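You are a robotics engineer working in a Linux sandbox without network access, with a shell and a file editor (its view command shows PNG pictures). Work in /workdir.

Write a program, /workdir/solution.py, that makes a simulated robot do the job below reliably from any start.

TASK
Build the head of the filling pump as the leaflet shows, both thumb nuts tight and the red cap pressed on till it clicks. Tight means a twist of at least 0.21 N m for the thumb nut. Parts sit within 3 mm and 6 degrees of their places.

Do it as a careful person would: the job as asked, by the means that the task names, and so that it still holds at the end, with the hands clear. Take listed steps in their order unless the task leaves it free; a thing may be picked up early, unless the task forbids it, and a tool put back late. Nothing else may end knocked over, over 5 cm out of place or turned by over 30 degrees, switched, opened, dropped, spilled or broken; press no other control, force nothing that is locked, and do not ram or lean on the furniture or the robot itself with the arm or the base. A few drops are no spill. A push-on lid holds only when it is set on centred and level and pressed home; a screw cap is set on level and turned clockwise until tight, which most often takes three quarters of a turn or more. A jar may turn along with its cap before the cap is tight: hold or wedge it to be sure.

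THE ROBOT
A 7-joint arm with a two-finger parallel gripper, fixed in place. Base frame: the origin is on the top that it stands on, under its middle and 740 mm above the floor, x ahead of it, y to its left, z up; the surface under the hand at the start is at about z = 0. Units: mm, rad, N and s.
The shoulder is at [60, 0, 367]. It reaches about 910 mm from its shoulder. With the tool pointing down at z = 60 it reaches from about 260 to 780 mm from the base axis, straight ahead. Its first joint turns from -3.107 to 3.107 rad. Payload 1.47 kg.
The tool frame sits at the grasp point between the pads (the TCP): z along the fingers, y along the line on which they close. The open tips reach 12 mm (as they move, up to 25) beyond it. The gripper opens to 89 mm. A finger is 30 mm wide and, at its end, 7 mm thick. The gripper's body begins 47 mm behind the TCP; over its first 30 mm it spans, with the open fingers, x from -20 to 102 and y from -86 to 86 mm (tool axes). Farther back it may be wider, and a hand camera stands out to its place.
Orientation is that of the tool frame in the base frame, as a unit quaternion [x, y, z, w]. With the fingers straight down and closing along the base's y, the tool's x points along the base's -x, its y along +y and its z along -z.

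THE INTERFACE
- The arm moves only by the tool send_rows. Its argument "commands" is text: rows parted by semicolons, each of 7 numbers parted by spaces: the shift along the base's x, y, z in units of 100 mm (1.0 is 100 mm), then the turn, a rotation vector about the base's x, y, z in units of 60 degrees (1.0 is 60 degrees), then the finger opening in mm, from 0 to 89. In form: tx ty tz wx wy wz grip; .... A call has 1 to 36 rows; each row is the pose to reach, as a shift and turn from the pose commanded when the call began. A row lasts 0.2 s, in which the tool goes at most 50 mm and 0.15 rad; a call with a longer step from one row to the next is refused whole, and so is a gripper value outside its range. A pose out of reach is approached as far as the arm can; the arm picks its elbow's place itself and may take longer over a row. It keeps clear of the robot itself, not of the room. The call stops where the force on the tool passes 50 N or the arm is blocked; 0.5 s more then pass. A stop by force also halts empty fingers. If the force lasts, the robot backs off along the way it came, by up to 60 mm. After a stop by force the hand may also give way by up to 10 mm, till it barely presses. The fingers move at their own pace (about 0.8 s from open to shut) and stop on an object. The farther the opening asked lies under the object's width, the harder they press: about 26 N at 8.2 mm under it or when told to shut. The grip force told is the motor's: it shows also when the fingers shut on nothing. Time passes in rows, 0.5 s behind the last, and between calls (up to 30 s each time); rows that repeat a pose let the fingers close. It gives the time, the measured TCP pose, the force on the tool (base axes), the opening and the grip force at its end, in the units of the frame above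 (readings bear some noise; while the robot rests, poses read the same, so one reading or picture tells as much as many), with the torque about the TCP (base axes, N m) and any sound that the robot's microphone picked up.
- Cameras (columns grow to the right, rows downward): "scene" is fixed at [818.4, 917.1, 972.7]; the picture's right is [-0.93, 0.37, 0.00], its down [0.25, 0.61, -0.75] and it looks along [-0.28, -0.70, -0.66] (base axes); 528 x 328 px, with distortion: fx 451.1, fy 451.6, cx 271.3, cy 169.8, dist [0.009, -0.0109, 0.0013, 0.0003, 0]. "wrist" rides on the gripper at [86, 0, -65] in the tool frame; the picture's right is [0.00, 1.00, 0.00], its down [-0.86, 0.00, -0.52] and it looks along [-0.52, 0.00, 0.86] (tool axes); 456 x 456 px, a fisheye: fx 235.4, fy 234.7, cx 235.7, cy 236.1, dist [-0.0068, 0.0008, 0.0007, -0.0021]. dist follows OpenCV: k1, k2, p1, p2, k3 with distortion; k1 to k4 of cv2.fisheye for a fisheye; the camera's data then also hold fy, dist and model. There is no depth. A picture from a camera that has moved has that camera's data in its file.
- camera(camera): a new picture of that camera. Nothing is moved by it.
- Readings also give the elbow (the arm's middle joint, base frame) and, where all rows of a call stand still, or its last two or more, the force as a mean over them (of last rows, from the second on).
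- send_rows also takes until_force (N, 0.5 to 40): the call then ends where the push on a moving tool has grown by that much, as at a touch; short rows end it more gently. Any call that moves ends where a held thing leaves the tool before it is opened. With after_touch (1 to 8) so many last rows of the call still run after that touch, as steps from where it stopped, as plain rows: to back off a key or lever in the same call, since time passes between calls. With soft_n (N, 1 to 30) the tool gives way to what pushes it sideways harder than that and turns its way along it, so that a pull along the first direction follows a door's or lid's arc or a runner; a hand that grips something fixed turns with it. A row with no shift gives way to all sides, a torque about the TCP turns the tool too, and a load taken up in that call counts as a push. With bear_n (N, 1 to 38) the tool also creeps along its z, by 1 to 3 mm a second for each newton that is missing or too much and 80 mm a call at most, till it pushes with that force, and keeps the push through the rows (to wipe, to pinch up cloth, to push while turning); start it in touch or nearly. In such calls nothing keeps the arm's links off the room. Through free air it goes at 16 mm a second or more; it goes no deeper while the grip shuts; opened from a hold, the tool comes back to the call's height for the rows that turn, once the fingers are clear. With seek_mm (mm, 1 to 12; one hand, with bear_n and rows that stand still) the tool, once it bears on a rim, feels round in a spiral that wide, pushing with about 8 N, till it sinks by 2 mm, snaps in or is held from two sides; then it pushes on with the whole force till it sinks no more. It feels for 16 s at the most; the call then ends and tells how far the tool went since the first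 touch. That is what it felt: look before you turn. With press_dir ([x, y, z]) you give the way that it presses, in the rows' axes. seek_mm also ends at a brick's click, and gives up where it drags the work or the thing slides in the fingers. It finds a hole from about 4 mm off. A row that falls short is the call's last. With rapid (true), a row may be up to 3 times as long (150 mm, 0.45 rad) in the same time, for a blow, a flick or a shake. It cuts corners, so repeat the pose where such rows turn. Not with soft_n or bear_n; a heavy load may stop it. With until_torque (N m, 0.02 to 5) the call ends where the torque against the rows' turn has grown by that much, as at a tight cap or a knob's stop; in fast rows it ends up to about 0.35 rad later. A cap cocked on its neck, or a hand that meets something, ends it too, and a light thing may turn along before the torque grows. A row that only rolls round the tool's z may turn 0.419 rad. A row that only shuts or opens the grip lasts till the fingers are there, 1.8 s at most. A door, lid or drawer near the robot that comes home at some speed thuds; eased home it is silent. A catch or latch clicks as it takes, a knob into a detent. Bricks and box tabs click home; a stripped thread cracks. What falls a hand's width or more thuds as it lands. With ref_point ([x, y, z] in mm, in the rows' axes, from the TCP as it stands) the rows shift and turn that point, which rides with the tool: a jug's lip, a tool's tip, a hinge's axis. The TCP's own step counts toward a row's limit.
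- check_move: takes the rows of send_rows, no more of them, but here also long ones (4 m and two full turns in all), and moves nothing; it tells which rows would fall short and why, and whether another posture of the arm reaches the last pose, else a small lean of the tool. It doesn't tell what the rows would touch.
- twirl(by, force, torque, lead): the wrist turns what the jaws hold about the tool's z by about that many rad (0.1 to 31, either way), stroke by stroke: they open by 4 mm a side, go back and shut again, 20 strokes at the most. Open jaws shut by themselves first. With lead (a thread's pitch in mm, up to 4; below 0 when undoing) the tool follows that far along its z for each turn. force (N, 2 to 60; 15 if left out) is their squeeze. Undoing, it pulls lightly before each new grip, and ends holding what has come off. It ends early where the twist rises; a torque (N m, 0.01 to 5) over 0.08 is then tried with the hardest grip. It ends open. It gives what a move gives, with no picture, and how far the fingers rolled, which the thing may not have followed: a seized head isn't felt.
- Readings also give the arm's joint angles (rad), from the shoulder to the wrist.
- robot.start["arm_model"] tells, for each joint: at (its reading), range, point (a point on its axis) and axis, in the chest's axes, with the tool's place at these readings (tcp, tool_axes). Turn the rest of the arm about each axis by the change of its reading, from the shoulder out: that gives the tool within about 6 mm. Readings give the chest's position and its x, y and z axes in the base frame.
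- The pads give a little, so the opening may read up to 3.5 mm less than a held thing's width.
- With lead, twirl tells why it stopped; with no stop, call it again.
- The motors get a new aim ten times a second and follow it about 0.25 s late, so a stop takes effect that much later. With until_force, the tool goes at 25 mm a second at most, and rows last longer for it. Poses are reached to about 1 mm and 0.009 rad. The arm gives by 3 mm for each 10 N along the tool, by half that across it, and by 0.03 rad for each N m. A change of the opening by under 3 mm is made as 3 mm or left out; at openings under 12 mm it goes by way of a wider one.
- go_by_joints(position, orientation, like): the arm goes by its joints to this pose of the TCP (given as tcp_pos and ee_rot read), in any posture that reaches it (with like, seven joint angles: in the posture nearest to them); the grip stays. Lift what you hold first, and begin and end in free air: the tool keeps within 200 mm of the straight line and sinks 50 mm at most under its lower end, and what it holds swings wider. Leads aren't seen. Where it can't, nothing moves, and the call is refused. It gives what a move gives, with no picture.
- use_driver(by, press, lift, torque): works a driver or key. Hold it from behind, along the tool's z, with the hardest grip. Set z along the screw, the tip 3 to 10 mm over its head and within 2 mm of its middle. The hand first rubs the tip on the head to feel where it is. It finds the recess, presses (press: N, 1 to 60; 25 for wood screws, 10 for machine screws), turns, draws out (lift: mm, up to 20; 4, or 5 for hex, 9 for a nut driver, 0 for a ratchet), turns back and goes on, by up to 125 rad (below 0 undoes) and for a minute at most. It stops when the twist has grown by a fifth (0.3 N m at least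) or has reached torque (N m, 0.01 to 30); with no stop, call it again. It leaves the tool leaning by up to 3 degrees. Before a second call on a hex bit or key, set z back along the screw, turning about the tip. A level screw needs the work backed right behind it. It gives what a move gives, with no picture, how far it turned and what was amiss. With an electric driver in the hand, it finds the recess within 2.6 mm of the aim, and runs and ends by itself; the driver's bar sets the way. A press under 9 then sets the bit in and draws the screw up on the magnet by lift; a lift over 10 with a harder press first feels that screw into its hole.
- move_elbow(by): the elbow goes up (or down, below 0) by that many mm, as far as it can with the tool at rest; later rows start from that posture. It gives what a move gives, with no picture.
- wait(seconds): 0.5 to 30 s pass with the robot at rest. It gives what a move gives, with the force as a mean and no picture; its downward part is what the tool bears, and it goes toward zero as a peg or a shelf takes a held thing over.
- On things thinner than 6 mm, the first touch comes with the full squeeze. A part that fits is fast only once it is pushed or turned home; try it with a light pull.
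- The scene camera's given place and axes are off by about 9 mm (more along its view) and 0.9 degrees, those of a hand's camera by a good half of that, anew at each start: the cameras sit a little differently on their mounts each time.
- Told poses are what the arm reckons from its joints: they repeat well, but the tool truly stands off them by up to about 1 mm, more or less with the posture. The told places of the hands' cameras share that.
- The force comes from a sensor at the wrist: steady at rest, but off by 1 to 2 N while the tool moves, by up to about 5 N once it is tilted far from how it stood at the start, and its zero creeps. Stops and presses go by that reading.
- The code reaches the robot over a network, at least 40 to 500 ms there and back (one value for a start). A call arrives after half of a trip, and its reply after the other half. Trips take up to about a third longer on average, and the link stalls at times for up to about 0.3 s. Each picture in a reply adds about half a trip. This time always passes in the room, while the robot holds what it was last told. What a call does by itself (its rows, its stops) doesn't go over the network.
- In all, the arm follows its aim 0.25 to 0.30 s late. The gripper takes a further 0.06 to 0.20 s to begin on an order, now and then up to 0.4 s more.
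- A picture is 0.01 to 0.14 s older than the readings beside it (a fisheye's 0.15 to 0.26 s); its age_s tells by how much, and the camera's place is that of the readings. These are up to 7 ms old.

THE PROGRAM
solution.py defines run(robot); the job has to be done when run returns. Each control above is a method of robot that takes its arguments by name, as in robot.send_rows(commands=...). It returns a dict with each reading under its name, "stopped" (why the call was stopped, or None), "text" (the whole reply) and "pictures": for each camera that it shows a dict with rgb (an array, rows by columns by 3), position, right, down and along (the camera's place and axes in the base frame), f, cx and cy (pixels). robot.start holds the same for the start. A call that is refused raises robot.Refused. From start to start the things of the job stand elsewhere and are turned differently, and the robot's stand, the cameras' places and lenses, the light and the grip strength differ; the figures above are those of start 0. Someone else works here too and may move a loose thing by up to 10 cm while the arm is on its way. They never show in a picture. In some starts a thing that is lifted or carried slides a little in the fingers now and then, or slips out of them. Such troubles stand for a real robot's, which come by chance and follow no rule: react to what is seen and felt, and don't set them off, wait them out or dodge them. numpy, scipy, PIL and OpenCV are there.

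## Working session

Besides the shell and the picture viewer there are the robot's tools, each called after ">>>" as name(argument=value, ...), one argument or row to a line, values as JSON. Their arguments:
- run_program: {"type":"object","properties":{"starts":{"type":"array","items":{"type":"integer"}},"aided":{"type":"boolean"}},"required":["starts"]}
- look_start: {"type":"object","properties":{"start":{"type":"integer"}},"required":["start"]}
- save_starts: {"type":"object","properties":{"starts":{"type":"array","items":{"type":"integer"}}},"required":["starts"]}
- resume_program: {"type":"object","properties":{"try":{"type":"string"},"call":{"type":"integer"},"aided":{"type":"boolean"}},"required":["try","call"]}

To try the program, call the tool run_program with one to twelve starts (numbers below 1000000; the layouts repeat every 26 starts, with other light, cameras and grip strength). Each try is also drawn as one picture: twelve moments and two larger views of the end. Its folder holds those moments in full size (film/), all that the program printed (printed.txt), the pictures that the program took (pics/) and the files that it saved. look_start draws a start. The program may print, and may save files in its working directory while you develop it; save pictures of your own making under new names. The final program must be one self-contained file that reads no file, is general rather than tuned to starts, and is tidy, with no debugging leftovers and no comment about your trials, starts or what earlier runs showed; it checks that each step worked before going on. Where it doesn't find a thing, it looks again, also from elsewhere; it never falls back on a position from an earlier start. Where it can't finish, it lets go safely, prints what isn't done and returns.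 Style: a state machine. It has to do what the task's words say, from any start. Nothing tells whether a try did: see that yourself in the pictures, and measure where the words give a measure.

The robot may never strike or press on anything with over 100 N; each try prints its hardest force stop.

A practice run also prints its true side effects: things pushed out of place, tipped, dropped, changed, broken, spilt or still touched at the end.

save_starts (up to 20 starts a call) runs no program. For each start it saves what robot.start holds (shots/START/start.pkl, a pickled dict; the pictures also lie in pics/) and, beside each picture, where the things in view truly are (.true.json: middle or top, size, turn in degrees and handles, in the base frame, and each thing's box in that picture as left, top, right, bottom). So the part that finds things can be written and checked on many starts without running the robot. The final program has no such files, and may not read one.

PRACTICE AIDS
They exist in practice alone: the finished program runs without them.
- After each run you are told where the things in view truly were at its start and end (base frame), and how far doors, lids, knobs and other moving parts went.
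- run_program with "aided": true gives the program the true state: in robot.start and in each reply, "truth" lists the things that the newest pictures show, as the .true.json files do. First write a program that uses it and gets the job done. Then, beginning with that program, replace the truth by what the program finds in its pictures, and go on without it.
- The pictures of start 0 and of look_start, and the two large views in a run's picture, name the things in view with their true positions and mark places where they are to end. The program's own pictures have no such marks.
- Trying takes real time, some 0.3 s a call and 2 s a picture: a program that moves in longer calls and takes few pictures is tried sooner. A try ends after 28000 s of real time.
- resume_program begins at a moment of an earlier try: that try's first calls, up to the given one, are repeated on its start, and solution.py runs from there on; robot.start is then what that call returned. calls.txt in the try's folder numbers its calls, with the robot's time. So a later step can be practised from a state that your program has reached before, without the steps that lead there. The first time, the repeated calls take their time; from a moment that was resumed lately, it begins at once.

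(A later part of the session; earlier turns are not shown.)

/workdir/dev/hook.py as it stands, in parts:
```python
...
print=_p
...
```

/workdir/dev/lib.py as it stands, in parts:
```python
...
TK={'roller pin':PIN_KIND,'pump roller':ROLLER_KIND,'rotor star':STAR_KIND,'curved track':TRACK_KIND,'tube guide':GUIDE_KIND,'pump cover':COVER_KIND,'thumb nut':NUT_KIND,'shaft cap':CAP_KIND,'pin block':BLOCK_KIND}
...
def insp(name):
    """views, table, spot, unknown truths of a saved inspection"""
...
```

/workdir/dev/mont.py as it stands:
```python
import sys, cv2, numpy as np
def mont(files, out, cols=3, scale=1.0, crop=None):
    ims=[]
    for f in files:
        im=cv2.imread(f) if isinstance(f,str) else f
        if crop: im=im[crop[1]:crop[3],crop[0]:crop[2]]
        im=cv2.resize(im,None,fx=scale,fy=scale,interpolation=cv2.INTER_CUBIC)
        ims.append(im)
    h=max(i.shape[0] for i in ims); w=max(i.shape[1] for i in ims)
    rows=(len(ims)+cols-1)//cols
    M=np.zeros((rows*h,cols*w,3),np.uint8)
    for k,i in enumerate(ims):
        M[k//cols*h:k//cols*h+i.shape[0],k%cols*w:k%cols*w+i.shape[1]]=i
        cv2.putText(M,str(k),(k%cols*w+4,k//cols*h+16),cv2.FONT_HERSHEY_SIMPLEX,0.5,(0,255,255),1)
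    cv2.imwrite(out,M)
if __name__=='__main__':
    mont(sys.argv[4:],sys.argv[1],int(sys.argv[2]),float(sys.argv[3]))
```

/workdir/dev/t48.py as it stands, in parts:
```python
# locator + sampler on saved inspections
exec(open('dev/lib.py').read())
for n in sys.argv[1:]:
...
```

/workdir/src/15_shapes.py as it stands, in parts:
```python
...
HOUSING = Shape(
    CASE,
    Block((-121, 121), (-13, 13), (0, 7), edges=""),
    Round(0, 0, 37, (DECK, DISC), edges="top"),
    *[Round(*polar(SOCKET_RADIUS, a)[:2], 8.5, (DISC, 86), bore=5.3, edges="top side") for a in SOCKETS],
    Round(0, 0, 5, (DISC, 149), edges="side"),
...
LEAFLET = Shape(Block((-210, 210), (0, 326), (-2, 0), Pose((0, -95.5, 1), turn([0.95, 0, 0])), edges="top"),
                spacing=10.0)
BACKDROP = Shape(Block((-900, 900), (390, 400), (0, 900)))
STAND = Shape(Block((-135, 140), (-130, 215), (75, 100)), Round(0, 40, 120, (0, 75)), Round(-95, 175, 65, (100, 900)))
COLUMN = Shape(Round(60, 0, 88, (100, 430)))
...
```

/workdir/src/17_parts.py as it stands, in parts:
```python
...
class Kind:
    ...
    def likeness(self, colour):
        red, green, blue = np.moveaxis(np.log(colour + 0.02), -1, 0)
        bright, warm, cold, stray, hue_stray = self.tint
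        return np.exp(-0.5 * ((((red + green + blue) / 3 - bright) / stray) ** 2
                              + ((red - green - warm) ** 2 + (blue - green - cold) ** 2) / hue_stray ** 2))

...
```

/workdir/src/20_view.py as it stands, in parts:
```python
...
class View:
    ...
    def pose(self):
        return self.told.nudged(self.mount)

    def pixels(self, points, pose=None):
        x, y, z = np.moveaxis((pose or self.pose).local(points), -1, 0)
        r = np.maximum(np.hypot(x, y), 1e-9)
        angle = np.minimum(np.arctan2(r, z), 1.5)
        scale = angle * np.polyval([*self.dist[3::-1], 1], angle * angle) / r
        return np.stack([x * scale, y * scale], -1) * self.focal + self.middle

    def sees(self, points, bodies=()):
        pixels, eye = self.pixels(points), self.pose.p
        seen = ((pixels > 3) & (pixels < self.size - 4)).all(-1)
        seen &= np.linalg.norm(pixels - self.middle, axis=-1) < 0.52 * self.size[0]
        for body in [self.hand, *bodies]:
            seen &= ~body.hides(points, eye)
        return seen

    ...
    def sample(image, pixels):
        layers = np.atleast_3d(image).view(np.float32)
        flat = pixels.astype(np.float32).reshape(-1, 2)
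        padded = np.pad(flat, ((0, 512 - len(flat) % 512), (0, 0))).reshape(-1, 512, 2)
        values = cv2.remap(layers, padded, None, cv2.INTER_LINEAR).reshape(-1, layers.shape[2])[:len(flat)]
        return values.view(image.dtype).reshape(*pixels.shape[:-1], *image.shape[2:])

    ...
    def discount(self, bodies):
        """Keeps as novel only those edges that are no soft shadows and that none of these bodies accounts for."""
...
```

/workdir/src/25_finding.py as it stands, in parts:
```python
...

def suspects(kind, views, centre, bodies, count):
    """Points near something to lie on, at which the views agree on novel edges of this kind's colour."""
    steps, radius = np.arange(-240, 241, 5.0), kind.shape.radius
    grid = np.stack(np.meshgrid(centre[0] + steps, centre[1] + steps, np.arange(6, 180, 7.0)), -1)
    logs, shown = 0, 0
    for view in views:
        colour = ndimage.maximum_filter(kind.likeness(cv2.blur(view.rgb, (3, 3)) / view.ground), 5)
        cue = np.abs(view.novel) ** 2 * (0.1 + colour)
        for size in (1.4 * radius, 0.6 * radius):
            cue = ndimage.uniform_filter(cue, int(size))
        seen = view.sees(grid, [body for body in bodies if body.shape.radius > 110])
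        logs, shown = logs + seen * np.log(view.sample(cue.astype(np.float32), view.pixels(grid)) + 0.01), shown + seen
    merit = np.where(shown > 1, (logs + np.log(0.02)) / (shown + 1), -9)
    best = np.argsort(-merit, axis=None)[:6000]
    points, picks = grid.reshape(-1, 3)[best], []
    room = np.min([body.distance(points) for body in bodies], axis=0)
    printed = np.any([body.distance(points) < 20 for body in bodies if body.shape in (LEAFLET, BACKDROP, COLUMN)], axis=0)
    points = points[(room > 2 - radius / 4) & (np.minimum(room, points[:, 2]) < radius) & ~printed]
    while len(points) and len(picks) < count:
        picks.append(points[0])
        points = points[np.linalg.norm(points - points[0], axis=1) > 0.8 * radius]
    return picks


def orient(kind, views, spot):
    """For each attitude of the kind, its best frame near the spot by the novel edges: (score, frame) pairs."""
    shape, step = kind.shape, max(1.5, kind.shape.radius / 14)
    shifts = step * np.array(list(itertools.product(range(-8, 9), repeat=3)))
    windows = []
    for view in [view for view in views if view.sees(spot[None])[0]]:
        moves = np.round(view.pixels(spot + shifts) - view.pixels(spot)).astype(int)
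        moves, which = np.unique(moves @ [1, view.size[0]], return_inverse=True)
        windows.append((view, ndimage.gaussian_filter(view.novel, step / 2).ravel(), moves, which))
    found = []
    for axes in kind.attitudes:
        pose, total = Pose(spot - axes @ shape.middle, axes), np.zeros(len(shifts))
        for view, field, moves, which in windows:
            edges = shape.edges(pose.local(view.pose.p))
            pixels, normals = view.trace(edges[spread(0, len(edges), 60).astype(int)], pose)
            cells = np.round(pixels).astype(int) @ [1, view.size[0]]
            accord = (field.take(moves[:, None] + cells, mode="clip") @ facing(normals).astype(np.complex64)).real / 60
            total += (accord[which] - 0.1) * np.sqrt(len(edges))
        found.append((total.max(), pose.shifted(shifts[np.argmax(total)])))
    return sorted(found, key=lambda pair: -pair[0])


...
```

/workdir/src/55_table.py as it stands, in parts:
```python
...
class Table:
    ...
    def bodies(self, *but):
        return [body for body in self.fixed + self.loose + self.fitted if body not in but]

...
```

```bash
cd /workdir && python - <<'E'
def cut(f,a,b,new=''):
    s=open(f).read(); i=s.index(a); j=s.index(b,i); open(f,'w').write(s[:i]+new+s[j:])
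cut('src/25_finding.py','def suspects','def orient','''def suspects(kind, views, centre, bodies, count):
    """Points near something to lie on, at which the views agree on novel edges of this kind's colour."""
    steps, radius = np.arange(-240, 241, 5.0), kind.shape.radius
    points = np.stack(np.meshgrid(centre[0] + steps, centre[1] + steps, np.arange(6, 180, 7.0)), -1).reshape(-1, 3)
    busy = [body for body in bodies if body.shape in (LEAFLET, BACKDROP, STAND, COLUMN)]
    room = points[:, 2].copy()
    for body in bodies:
        near = np.linalg.norm(points - body.middle, axis=1) < body.shape.radius + radius
        distance = body.distance(points[near])
        room[near] = np.minimum(room[near], np.where(distance < 15, -radius, np.inf) if body in busy else distance)
    points = points[(room > 6 - radius / 4) & (room < 0.8 * radius)]
    logs, shown = -np.linalg.norm(points[:, :2] - centre[:2], axis=1) / 150, 0
    for view in views:
        colour = ndimage.maximum_filter(kind.likeness(cv2.blur(view.rgb, (3, 3)) / view.ground), 5)
        cue = np.abs(view.novel) ** 2 * (0.1 + colour)
        for size in (1.2 * radius, 0.6 * radius):
            cue = ndimage.uniform_filter(cue, int(size))
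        eye = view.pose.p
        behind = eye + (points - eye) * eye[2] / np.maximum(eye[2] - points[:, 2:], 20)
        seen = view.sees(points, [body for body in bodies if body.shape is HOUSING]) & view.sees(behind, busy)
        logs, shown = logs + seen * np.log(view.sample(cue.astype(np.float32), view.pixels(points)) + 0.005), shown + seen
    merit = (logs + np.log(0.02)) / (shown + 1)
    points, picks = points[np.argsort(-merit)[:20000]][np.sort(merit)[::-1][:20000] > np.log(0.02)], []
    while len(points) and len(picks) < count:
        picks.append(points[0])
        points = points[np.linalg.norm(points - points[0], axis=1) > 0.8 * radius]
    return picks


''')
E
cat > dev/t49.py <<'E'
# locator on saved inspections; optional picture of the suspects
exec(open('dev/lib.py').read())
ims=[]; out=[]
for n in sys.argv[2:]:
    V,a,spot,T=insp(n); t=a.table; B=t.bodies()
    for v in V: v.discount(B)
    for x in T:
        kind=TK[x['name']]; c=np.array(x['centre'])
        if np.abs(c-spot)[:2].max()>235: continue
        t0=time.time(); S=suspects(kind,V,spot,B,12); t1=time.time()
        d=[np.linalg.norm(s-c) for s in S]; k=next((i for i,e in enumerate(d) if e<max(13,0.4*kind.shape.radius)),-1)
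        out.append('%s %s%d #%d d%.0f'%(n,x['name'].split()[-1],x['tilt'],k,d[k] if d else -1))
        if x is T[0] and k!=0:
            v=V[0]; im=v.rgb[...,::-1]*0.7; im[...,2]+=120*np.abs(v.novel); im=np.clip(im,0,255).astype(np.uint8)
            for i,s in enumerate(S[:8]): cv2.putText(im,'%d'%i,tuple(v.pixels(s).astype(int)+[-4,4]),0,0.45,(0,255,255),1)
            cv2.circle(im,tuple(v.pixels(c).astype(int)),18,(0,255,0),1); ims.append(im[:340])
print(' | '.join(out),'t %.1f'%(t1-t0))
if ims and sys.argv[1]!='-': mont(ims[:9],sys.argv[1],3,1.08)
E
cat > dev/sets.sh <<'E'
PINS="104_020 105_011 106_017 107_014 107_022 108_026 108_043 111_024 111_034 112_024 113_033 114_020 115_025 106_027 109_030 112_032 110_014 115_014"
REST="105_052 108_053 111_054 112_081 112_099 113_075 112_109 109_110 114_106 105_117 115_111 105_090 106_056 106_103 106_114 107_071 109_074 110_067 110_098 111_098"
export OMP_NUM_THREADS=1
E
. dev/sets.sh; (timeout 560 python dev/t49.py v/a.png $PINS > /tmp/a.txt 2>&1 & timeout 560 python dev/t49.py v/b.png $REST > /tmp/b.txt 2>&1; wait); cat /tmp/a.txt /tmp/b.txt
```

```text
104_020 pin18 #0 d2 | 104_020 nut0 #6 d8 | 105_011 pin4 #0 d1 | 106_017 pin90 #0 d3 | 107_014 pin90 #0 d6 | 107_022 pin90 #0 d6 | 108_026 pin90 #0 d6 | 108_043 pin0 #2 d6 | 111_024 pin90 #0 d3 | 111_024 nut0 #5 d7 | 111_034 pin90 #0 d8 | 112_024 pin90 #0 d3 | 113_033 pin18 #0 d5 | 114_020 pin90 #0 d7 | 115_025 pin104 #0 d9 | 106_027 pin0 #0 d5 | 109_030 pin0 #1 d8 | 112_032 pin0 #0 d11 | 110_014 pin0 #0 d1 | 115_014 pin0 #0 d2 t 0.7
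105_052 roller90 #0 d8 | 108_053 roller90 #0 d8 | 111_054 roller22 #0 d9 | 111_054 nut0 #-1 d198 | 112_081 roller90 #0 d7 | 112_099 roller90 #0 d9 | 113_075 roller90 #0 d3 | 112_109 roller90 #1 d11 | 109_110 nut29 #0 d13 | 114_106 nut90 #0 d13 | 105_117 nut180 #0 d9 | 115_111 nut180 #0 d10 | 105_090 guide90 #0 d16 | 106_056 star0 #0 d12 | 106_056 nut0 #0 d11 | 106_103 cap90 #0 d11 | 106_114 cap84 #1 d7 | 107_071 track90 #-1 d107 | 109_074 star180 #0 d12 | 110_067 guide180 #0 d8 | 110_098 cap90 #0 d7 | 111_098 roller180 #0 d2 t 0.4
```

View /workdir/v/a.png

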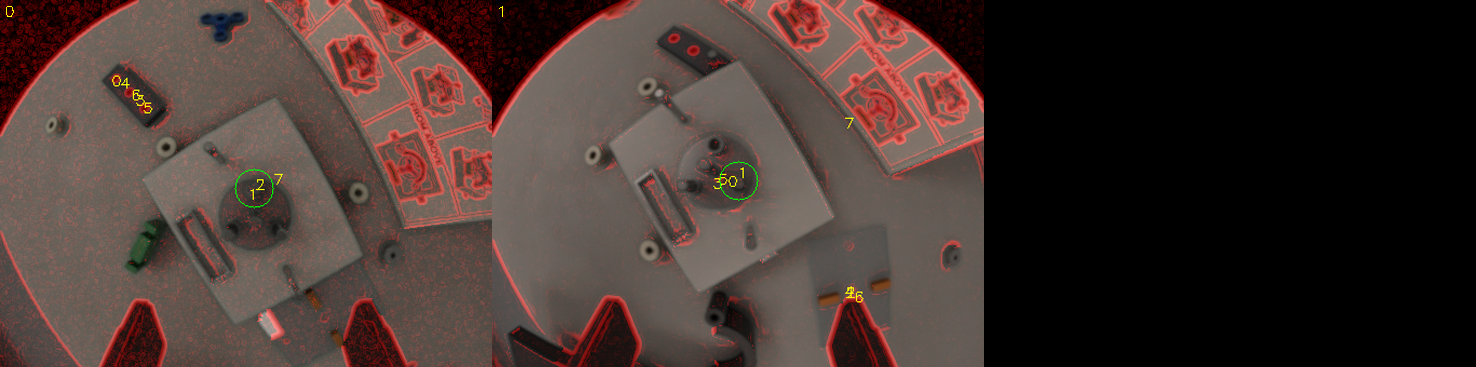

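```bash
cd /workdir && ls && wc -l src/*.py
```

```text
__pycache__
dev
old
pics
runs
shots
solution.py
src
start0
v
   10 src/00_head.py
  238 src/10_geometry.py
   67 src/15_shapes.py
  115 src/17_parts.py
  210 src/20_view.py
  171 src/25_finding.py
   69 src/30_kinematics.py
   78 src/40_arm.py
  209 src/50_planner.py
  156 src/55_table.py
  433 src/60_assembly.py
 1756 total
```

```bash
cd /workdir && cat src/00_head.py src/10_geometry.py src/15_shapes.py src/17_parts.py
```

```text
import collections
import contextlib
import functools
import itertools

import cv2
import numpy as np
from scipy import ndimage, optimize
from scipy.spatial.transform import Rotation

# ---------------------------------------------------------------- geometry

UP = np.array([0.0, 0.0, 1.0])


def unit(v):
    v = np.asarray(v, float)
    return v / np.maximum(np.linalg.norm(v, axis=-1, keepdims=True), 1e-9)


def wrap(angle, period=2 * np.pi):
    return (angle + period / 2) % period - period / 2


def turn(vector):
    return Rotation.from_rotvec(vector).as_matrix()


def polar(radius, angle, z=0.0):
    angle = np.asarray(angle, float)
    return np.stack([radius * np.cos(angle), radius * np.sin(angle), z + 0 * angle], -1)


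class Pose:
    """A rigid frame: origin p and axes R (as columns)."""

    def __init__(self, p=(0, 0, 0), R=None):
        self.p = np.array(p, float)
        self.R = np.eye(3) if R is None else np.array(R, float)

    @staticmethod
    def flat(x, y, z=0.0, yaw=0.0):
        return Pose((x, y, z), turn(UP * yaw))

    def __matmul__(self, other):
        return Pose(self(other.p), self.R @ other.R)

    def __call__(self, points):
        return np.asarray(points, float) @ self.R.T + self.p

    def local(self, points):
        return (np.asarray(points, float) - self.p) @ self.R

    def inverse(self):
        return Pose(-self.p @ self.R, self.R.T)

    def shifted(self, by):
        return Pose(self.p + by, self.R)

    def nudged(self, step):
        """This frame shifted by step[:3] and turned by step[3:], both in its own axes."""
        return self @ Pose(step[:3], turn(step[3:]))

    def apart(self, other):
        """Distance and angle to another frame."""
        return np.linalg.norm(self.p - other.p), Rotation.from_matrix(self.R.T @ other.R).magnitude()

    @property
    def yaw(self):
        return np.arctan2(self.R[1, 0], self.R[0, 0])

    @property
    def lean(self):
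        return np.arccos(np.clip(self.R[2, 2], -1, 1))


def between(a, b, share):
    twist = Rotation.from_matrix(b.R @ a.R.T).as_rotvec()
    return Pose(a.p + share * (b.p - a.p), turn(share * twist) @ a.R)


def strides(start, end, length, angle=0.06):
    """The frames that lead from start to end in steps of at most this length and angle."""
    count = int(np.max(np.divide(start.apart(end), (length, angle)))) + 1
    return [between(start, end, (i + 1) / count) for i in range(count)]


def spread(low, high, count):
    count = max(1, int(count))
    return low + (high - low) * (np.arange(count) + 0.5) / count


def edge_rows(points, tangents, beside):
    """Edges are rows of a point, its tangent and a small step off the solid's flank."""
    return np.stack(np.broadcast_arrays(points, tangents, beside), 1)


class Block:
    """A box between limits on the axes of a frame; `edges` names those that pictures show."""

    def __init__(self, xs, ys, zs, frame=Pose(), edges="top side foot"):
        low, high = np.sort([xs, ys, zs]).T
        self.frame = frame @ Pose((low + high) / 2)
        self.half = (high - low) / 2
        self.shown = edges.split()

    def distance(self, points):
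        x, y, z = np.moveaxis(np.abs(self.frame.local(points)) - self.half, -1, 0)
        outside = np.hypot(np.hypot(np.maximum(x, 0), np.maximum(y, 0)), np.maximum(z, 0))
        return outside + np.minimum(np.maximum(np.maximum(x, y), z), 0)

    def hides(self, points, eye):
        start, ways = self.frame.local(eye), (points - eye) @ self.frame.R + 1e-9
        a, b = (-self.half - start) / ways, (self.half - start) / ways
        enter = functools.reduce(np.maximum, np.minimum(a, b).T, 0).T
        leave = functools.reduce(np.minimum, np.maximum(a, b).T, 1).T
        return enter < leave - 0.003

    def edges(self, eye, spacing):
        rows = []
        for axis in range(3):
            steps = spread(-1, 1, 2 * self.half[axis] / spacing)
            for signs in itertools.product((-1, 1), repeat=2):
                corner = np.insert(np.array(signs, float), axis, 0)
                if eye is None or ("foot", "side", "top")[int(corner[2]) + 1] in self.shown:
                    along = np.eye(3)[axis]
                    points = self.frame((corner + steps[:, None] * along) * self.half)
                    rows.append(edge_rows(points, self.frame.R @ along, self.frame.R @ (corner * [0.8, 0.8, -0.3])))
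        return rows


class Round:
    """An upright cylinder, with a bore if given, or a sector of one around the +y direction."""

    def __init__(self, x, y, radius, zs, bore=0.0, span=np.pi, edges="top side foot"):
        self.centre = np.array([x, y, 0.0])
        self.radius, self.zs, self.bore, self.span = radius, zs, bore, span
        self.shown = edges.split()

    def distance(self, points):
        q = points - self.centre
        r = np.hypot(q[..., 0], q[..., 1])
        across = np.maximum(r - self.radius, self.bore - r) if self.bore else r - self.radius
        if self.span < np.pi:
            across = np.maximum(across, (np.abs(np.arctan2(q[..., 0], q[..., 1])) - self.span) * r)
        along = np.maximum(q[..., 2] - self.zs[1], self.zs[0] - q[..., 2])
        return np.hypot(np.maximum(across, 0), np.maximum(along, 0)) + np.minimum(np.maximum(across, along), 0)

    def hides(self, points, eye):
        start, ways = eye - self.centre, points - eye + 1e-9
        flat = (ways[..., :2] ** 2).sum(-1)
        nearest = -(ways[..., :2] @ start[:2]) / flat
        half = np.sqrt(np.maximum(nearest ** 2 + ((self.radius - 0.15) ** 2 - start[:2] @ start[:2]) / flat, 0))
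        a, b = ((z - start[2]) / ways[..., 2] for z in self.zs)
        enter = np.maximum(np.maximum(nearest - half, np.minimum(a, b)), 0)
        leave = np.minimum(np.minimum(nearest + half, np.maximum(a, b)), 0.997)
        hidden = enter < leave
        if self.bore:
            steps = np.linspace(enter[hidden], leave[hidden], 14)[1:-1, :, None]
            hidden[hidden] = self.distance(eye + steps * ways[hidden]).min(0) < -0.15
        return hidden

    def edges(self, eye, spacing):
        rows = []
        for end, z, inward in (("foot", self.zs[0], 0.3), ("top", self.zs[1], -0.3)):
            for radius, outward in ((self.radius, 0.8), (self.bore, -0.8)):
                if radius and (eye is None or end in self.shown):
                    a = np.pi / 2 + spread(-self.span, self.span, max(12, 2 * self.span * radius / spacing))
                    rows.append(edge_rows(self.centre + polar(radius, a, z), polar(1, a + np.pi / 2),
                                          polar(outward, a, inward)))
        flanks = np.pi / 2 + spread(-self.span, self.span, 6) if eye is None else self.horizon(eye)
        heights = spread(*self.zs, np.ptp(self.zs) / spacing)[:, None] * UP
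        return rows + [edge_rows(self.centre + polar(self.radius, a) + heights, UP, polar(0.8, a)) for a in flanks]

    def horizon(self, eye):
        """The angles at which the flank turns away from the eye, and those at which polished metal shows streaks."""
        dx, dy, _ = eye - self.centre
        half = np.arccos(min(1, self.radius / max(np.hypot(dx, dy), 1e-6)))
        if "side" not in self.shown or half < 0.5:
            return []
        shares = np.outer((1, 0.4, 0.13) if "streaks" in self.shown else 1, (-1, 1)).ravel()
        return [a for a in np.arctan2(dy, dx) + shares * half if abs(wrap(a - np.pi / 2)) <= self.span]


class Shape:
    """A union of solids, in its own frame."""

    def __init__(self, *solids, spacing=2.5):
        self.solids, self.spacing = solids, spacing
        wires = [np.concatenate(solid.edges(None, 5.0)) for solid in solids]
        self.all_edges = np.concatenate(wires)
        self.wire = self.all_edges[:, 0].copy()
        self.boxes = [(edges[:, 0].min(0) - 1, edges[:, 0].max(0) + 1) for edges in [self.all_edges, *wires]]
        self.middle = np.mean(self.boxes[0], axis=0)
        self.radius = np.linalg.norm(self.wire - self.middle, axis=1).max()

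    def nearest(self, points, enough):
        """The least distance of the points, counted up to `enough`."""
        for solid, (low, high) in zip([None, *self.solids], self.boxes):
            x, y, z = (np.abs(points - (low + high) / 2) < (high - low) / 2 + enough).T
            near = points[x & y & z]
            if solid is None:
                points = near
            elif len(near):
                enough = min(enough, solid.distance(near).min())
            if not len(points):
                break
        return enough

    def distance(self, points):
        return np.min([solid.distance(points) for solid in self.solids], axis=0)

    def hides(self, points, eye):
        return np.any([solid.hides(points, eye) for solid in self.solids], axis=0)

    def edges(self, eye):
        """The edges that show from the eye: not hidden, and not buried where two solids join."""
        edges = np.concatenate([rows for solid in self.solids for rows in solid.edges(eye, self.spacing)])
        edges = edges[self.distance(edges[:, 0] + edges[:, 2]) > -0.1]
        return edges[~self.hides(edges[:, 0], eye)]


class Body:
    """A shape at a place."""

    def __init__(self, shape, pose=Pose()):
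        self.shape, self.pose = shape, pose

    @property
    def middle(self):
        return self.pose(self.shape.middle)

    def distance(self, points):
        return self.shape.distance(self.pose.local(points))

    def hides(self, points, eye):
        rays, line = unit(points - eye), self.middle - eye
        hidden = line @ line - np.maximum(rays @ line, 0) ** 2 < (self.shape.radius + 1) ** 2
        if hidden.any():
            hidden[hidden] = self.shape.hides(self.pose.local(points[hidden]), self.pose.local(eye))
        return hidden

    def clearance(self, other, enough):
        """The free distance to another body, counted up to `enough`."""
        if np.linalg.norm(self.middle - other.middle) < self.shape.radius + other.shape.radius + enough:
            for a, b in ((self, other), (other, self)):
                enough = b.shape.nearest((b.pose.inverse() @ a.pose)(a.shape.wire), enough)
        return enough
# ---------------------------------------------------------------- what things look like

SOCKETS = np.radians([-90, 30, 150])
SOCKET_RADIUS = 26.0
STUDS = (-66.0, 66.0)
FRAME_Y = -64.0
DECK = 70.0
DISC = 76.0
COVER_TOP = 6.0
NUT_WIDTH = 28.5
SIDES = (-1, 1)

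CASE = Block((-98.7, 98.7), (-83.6, 83.6), (0, DECK), edges="top")
CASE_CORNERS = np.array([(x, y, 0) for x in (-100, 100) for y in (-85, 85)])
HOUSING = Shape(
    CASE,
    Block((-121, 121), (-13, 13), (0, 7), edges=""),
    Round(0, 0, 37, (DECK, DISC), edges="top"),
    *[Round(*polar(SOCKET_RADIUS, a)[:2], 8.5, (DISC, 86), bore=5.3, edges="top side") for a in SOCKETS],
    Round(0, 0, 5, (DISC, 149), edges="side"),
    *[Round(x, 0, 3.6, (DECK, 150.5), edges="top side") for x in STUDS],
    *[Block((-38.3, 38.3), (FRAME_Y + 9.5 * s, FRAME_Y + 12.5 * s), (DECK, 78.5), edges="top") for s in SIDES],
    *[Block((35.3 * s, 38.3 * s), (FRAME_Y - 12.5, FRAME_Y + 12.5), (DECK, 78.5), edges="top") for s in SIDES],
    spacing=4.0)
LEAFLET = Shape(Block((-210, 210), (0, 326), (-2, 0), Pose((0, -95.5, 1), turn([0.95, 0, 0])), edges="top"),
                spacing=10.0)
BACKDROP = Shape(Block((-900, 900), (390, 400), (0, 900)))
STAND = Shape(Block((-135, 140), (-130, 215), (75, 100)), Round(0, 40, 120, (0, 75)), Round(-95, 175, 65, (100, 900)))
COLUMN = Shape(Round(60, 0, 88, (100, 430)))
ROBOT = [Body(STAND), Body(COLUMN)]

PIN_HOLES = (-40.0, 0.0, 40.0)
PIN_FOOT = 4.0
PIN_BLOCK = Shape(Block((-60, 60), (-18, 18), (0, 16)), spacing=4.0)
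PIN = Shape(Round(0, 0, 5, (1, 43), edges="top side foot streaks"), Round(0, 0, 4, (0, 44), edges="top foot"), spacing=2.0)
ROLLER = Shape(Round(0, 0, 13, (0, 22), bore=5.2))
STAR = Shape(Round(0, 0, 12, (0, 18), bore=5.2),
             *[Round(*polar(SOCKET_RADIUS, a)[:2], 9.6, (0, 8), bore=5.2) for a in SOCKETS],
             *[Block((9, 19), (-6, 6), (0, 8), Pose.flat(0, 0, 0, a), edges="top foot") for a in SOCKETS])
TRACK = Shape(Round(0, 0, 57, (0, 58), bore=43, span=np.pi / 2),
              *[Round(x, 0, 12, (0, 58), bore=4.6) for x in STUDS], spacing=4.0)
GUIDE = Shape(Block((-35, 35), (-9, 9), (0, 22)), Block((-18.2, 18.2), (-9, 9), (22, 42), edges="top side"),
              *[Block((26 * s, 35 * s), (-9, 9), (22, 42), edges="top side") for s in SIDES])
LUGS = Shape(*[Block((-6, 6), (27 * s, 55 * s), (6, 20)) for s in SIDES])
COVER = Shape(Block((-84, 84), (-60, 60), (0, COVER_TOP), edges="top"), *LUGS.solids, spacing=4.0)
NUT = Shape(Round(0, 0, 14.5, (6, 16), bore=3.6), Round(0, 0, 8, (0, 6), bore=3.6, edges="side foot"))
CAP = Shape(Round(0, 0, 11, (0, 16.5), bore=5.0), Round(0, 0, 8.5, (16.5, 20), edges="top"))


def fingertip(gap):
    """How far the fingertips reach beyond the TCP at an opening."""
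    return np.sqrt(55 ** 2 - ((gap - 18) / 2) ** 2) - 30.0


PALM = [Block((-29, 29), (-55, 55), (-80, -45)), Block((-42, 42), (-56, 56), (-165, -78)),
        Block((-62, -34), (-22, 22), (-129, -84)), Block((-49, 49), (-49, 49), (-250, -165))]
CAMERA = [Block((70, 118), (-21, 21), (-111, -62)), Block((37, 104), (-16, 16), (-144, -91))]


@functools.cache
def hand_at(gap, camera=True):
    """The hand in the tool's frame, opened by a whole number of millimetres."""
    pad, tip = gap / 2, fingertip(gap)
    steps = ((15.5, 7, tip - 10, tip), (16, 14, tip - 42, tip - 10), (15, 28, tip - 54, tip - 42),
             (15, 41, tip - 66, tip - 54), (15, min(52, 88 - pad), -95, tip - 66))
    fingers = [Block((-x, x), (pad * s, (pad + thick) * s), zs) for x, thick, *zs in steps for s in SIDES]
    return Shape(*fingers, *PALM, *CAMERA * camera)
# ---------------------------------------------------------------- the parts

QUARTER = np.pi / 2
PAD_HALF = 15.0
PICK_ROOM = 12.0
RELEASE_ROOM = 8.0

# Fingers closing along `yaw` on an upright line at x, y that reaches over zs, where the part is that wide;
# margins: how near to the pads' edge that line may come, where their middle cannot get to it.
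Pinch = collections.namedtuple("Pinch", "x y yaw width zs cost margins", defaults=[0.0, (3.5, 5.5, 9.0)])
# The tool's frame in the part's.
Grip = collections.namedtuple("Grip", "tool width cost")


class Kind:
    """A sort of part: how it looks, how it may lie and how it may be held.

    folds: how often it repeats in a full turn, 0 if it is round. tint: the logarithms of its brightness,
    red to green and blue to green against the table's, then how far brightness and hue may stray.
    tumbles: the turns that bring it from upright to its other ways of lying.
    """

    def __init__(self, name, shape, folds, tint, pinches=(), tumbles=(), reversible=False, painted=None):
        self.name, self.shape, self.folds, self.tint, self.pinches = name, shape, folds, tint, pinches
        self.painted = painted or shape
        self.height = shape.wire[:, 2].max()
        self.spins = [Pose.flat(0, 0, 0, yaw) for yaw in np.linspace(0, 2 * np.pi, folds or 24, endpoint=False)]
        reverse = Pose(self.height * UP, turn([0, np.pi, 0]))
        self.alike = self.spins + [reverse @ spin for spin in self.spins if reversible]
        self.rests = [self.resting(turn(tumble)) for tumble in [(0, 0, 0), *tumbles]]

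    def resting(self, axes):
        points = self.shape.wire @ axes.T
        return Pose(-np.append((points.min(0) + points.max(0))[:2] / 2, points[:, 2].min()), axes)

    def likeness(self, colour):
        red, green, blue = np.moveaxis(np.log(colour + 0.02), -1, 0)
        bright, warm, cold, stray, hue_stray = self.tint
        return np.exp(-0.5 * ((((red + green + blue) / 3 - bright) / stray) ** 2
                              + ((red - green - warm) ** 2 + (blue - green - cold) ** 2) / hue_stray ** 2))

    def attitudes(self):
        """The axes that it may have after a fall: a round part at any slant, another in one of its rests."""
        steepest = 180 if len(self.alike) == len(self.spins) else 90
        slants = [turn([angle, 0, 0]) for angle in np.radians(np.arange(0, steepest + 1, 15))]
        attitudes = []
        for axes in [rest.R for rest in self.rests] if self.folds else slants:
            sweep = 1 / self.folds if self.folds and abs(axes[2, 2]) > 0.9 else 1 if self.folds else np.hypot(*axes[2, :2])
            period = 2 * np.pi * (sweep if self.folds else 1)
            attitudes += [turn(yaw * UP) @ axes for yaw in spread(0, period, sweep * min(1.5 * self.shape.radius, 72))]
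        return attitudes

    def grips(self):
        """All ways to put the pads on it, the surest first."""
        grips, steepest = [], 180 if any(rest.R[2, 2] < -0.9 for rest in self.rests) else 90
        for pinch, side, pitch in itertools.product(self.pinches, (0, np.pi) if self.folds else (0,),
                                                    np.radians(np.arange(-steepest, steepest + 1, 10))):
            frame = Pose.flat(pinch.x, pinch.y, 0, pinch.yaw + side - QUARTER)
            axes = turn([0, np.pi - pitch, 0])
            line = spread(*pinch.zs, 2 * np.ptp(pinch.zs))[:, None] * UP
            end, inward = (pinch.zs[0], 1) if abs(pitch) < QUARTER + 0.01 else (pinch.zs[1], -1)
            asides = PAD_HALF * abs(np.cos(pitch)) - np.array(pinch.margins)
            for aside, inset in itertools.product([0, *asides, *-asides], (-2.0, 2.0, 4.5, 9.0)):
                tips = Pose((aside, 0, end + inward * (inset + PAD_HALF * abs(np.sin(pitch)))), axes)
                x, _, z = tips.local(line).T
                pressed = (np.abs(x) < PAD_HALF - 1) & (z < -0.5) & (z > -28)
                tool = frame @ tips @ Pose(-fingertip(pinch.width) * UP)
                hand = Body(hand_at(round(pinch.width + PICK_ROOM)), tool)
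                if pressed.sum() >= 9 and hand.clearance(Body(self.shape), 2.0) > 1:
                    cost = pinch.cost + 20 / min(pressed.sum(), 32) + 0.03 * abs(x[pressed].mean())
                    grips.append(Grip(tool, pinch.width, cost))
        return sorted(grips, key=lambda grip: grip.cost)


class Part(Body):
    def __init__(self, kind, pose):
        super().__init__(kind.shape, pose)
        self.kind = kind


ON_SIDE, ON_END, OVER = (QUARTER, 0, 0), (0, QUARTER, 0), (np.pi, 0, 0)
BLOCK_KIND = Kind("pin block", PIN_BLOCK, 2, (-0.8, -0.04, 0.06, 0.3, 0.1))
PIN_KIND = Kind("roller pin", PIN, 0, (0.0, -0.02, 0.03, 1.0, 0.08), [Pinch(0, 0, 0, 10, (18, 43))],
                [ON_SIDE], reversible=True)
ROLLER_KIND = Kind("roller", ROLLER, 0, (0.2, 0.02, -0.05, 0.3, 0.06), [Pinch(0, 0, 0, 26, (0, 22))],
                   [ON_SIDE], reversible=True)
STAR_KIND = Kind("rotor star", STAR, 3, (-0.65, -0.44, 0.47, 0.6, 0.2), [Pinch(0, 0, 0, 24, (8, 18))], [OVER])
TRACK_KIND = Kind("curved track", TRACK, 1, (-0.85, 0.0, 0.02, 0.35, 0.1),
                  [Pinch(*polar(49, a)[:2], a, 16, (28, 58), 2 * abs(a - QUARTER), ())
                   for a in QUARTER + np.array([0, -0.4, 0.4, -0.8, 0.8])], [ON_SIDE], reversible=True)
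GUIDE_KIND = Kind("tube guide", GUIDE, 2, (-0.45, -0.55, -0.36, 0.6, 0.2),
                  [Pinch(0, 0, QUARTER, 18, (14, 42), 0, ()), Pinch(0, 0, 0, 70, (14, 42), 0.3, (9.0,))],
                  [ON_SIDE, OVER, ON_END])
COVER_KIND = Kind("cover", COVER, 2, (-0.28, 0.44, -0.49, 0.6, 0.2),
                  [Pinch(0, 41, 0, 12, (6, 20), 0, ()), Pinch(0, 41, QUARTER, 28, (6, 20), 0.5, ())], painted=LUGS)
NUT_KIND = Kind("thumb nut", NUT, 0, (0.0, -0.01, 0.03, 1.0, 0.07), [Pinch(0, 0, 0, NUT_WIDTH, (6, 16))], [ON_SIDE, OVER])
CAP_KIND = Kind("red cap", CAP, 0, (-0.45, 0.72, -0.04, 0.6, 0.22), [Pinch(0, 0, 0, 22, (0, 16.5))], [ON_SIDE, OVER])

KINDS = [BLOCK_KIND, ROLLER_KIND, STAR_KIND, TRACK_KIND, GUIDE_KIND, COVER_KIND, NUT_KIND, CAP_KIND, PIN_KIND]

# The leaflet's steps: a part's seat in the housing's frame, how far above it the part first meets its
# guides, and how far above it the part comes to rest before it is screwed or pressed home.
Step = collections.namedtuple("Step", "kind seat rim rest", defaults=[0.0])
STEPS = [
    *[Step(PIN_KIND, Pose(polar(SOCKET_RADIUS, a, 75)), 11) for a in SOCKETS],
    *[Step(ROLLER_KIND, Pose(polar(SOCKET_RADIUS, a, 86)), 33) for a in SOCKETS],
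    Step(STAR_KIND, Pose((0, 0, 108)), 41),
    Step(TRACK_KIND, Pose((0, 0, DECK)), 80.5),
    Step(GUIDE_KIND, Pose((0, FRAME_Y, DECK)), 8.5),
    Step(COVER_KIND, Pose((0, 0, 128)), 22.5),
    *[Step(NUT_KIND, Pose((x, 0, 134)), 16.5, 7.2) for x in STUDS],
    Step(CAP_KIND, Pose((0, 0, 136)), 13, 10),
]
```

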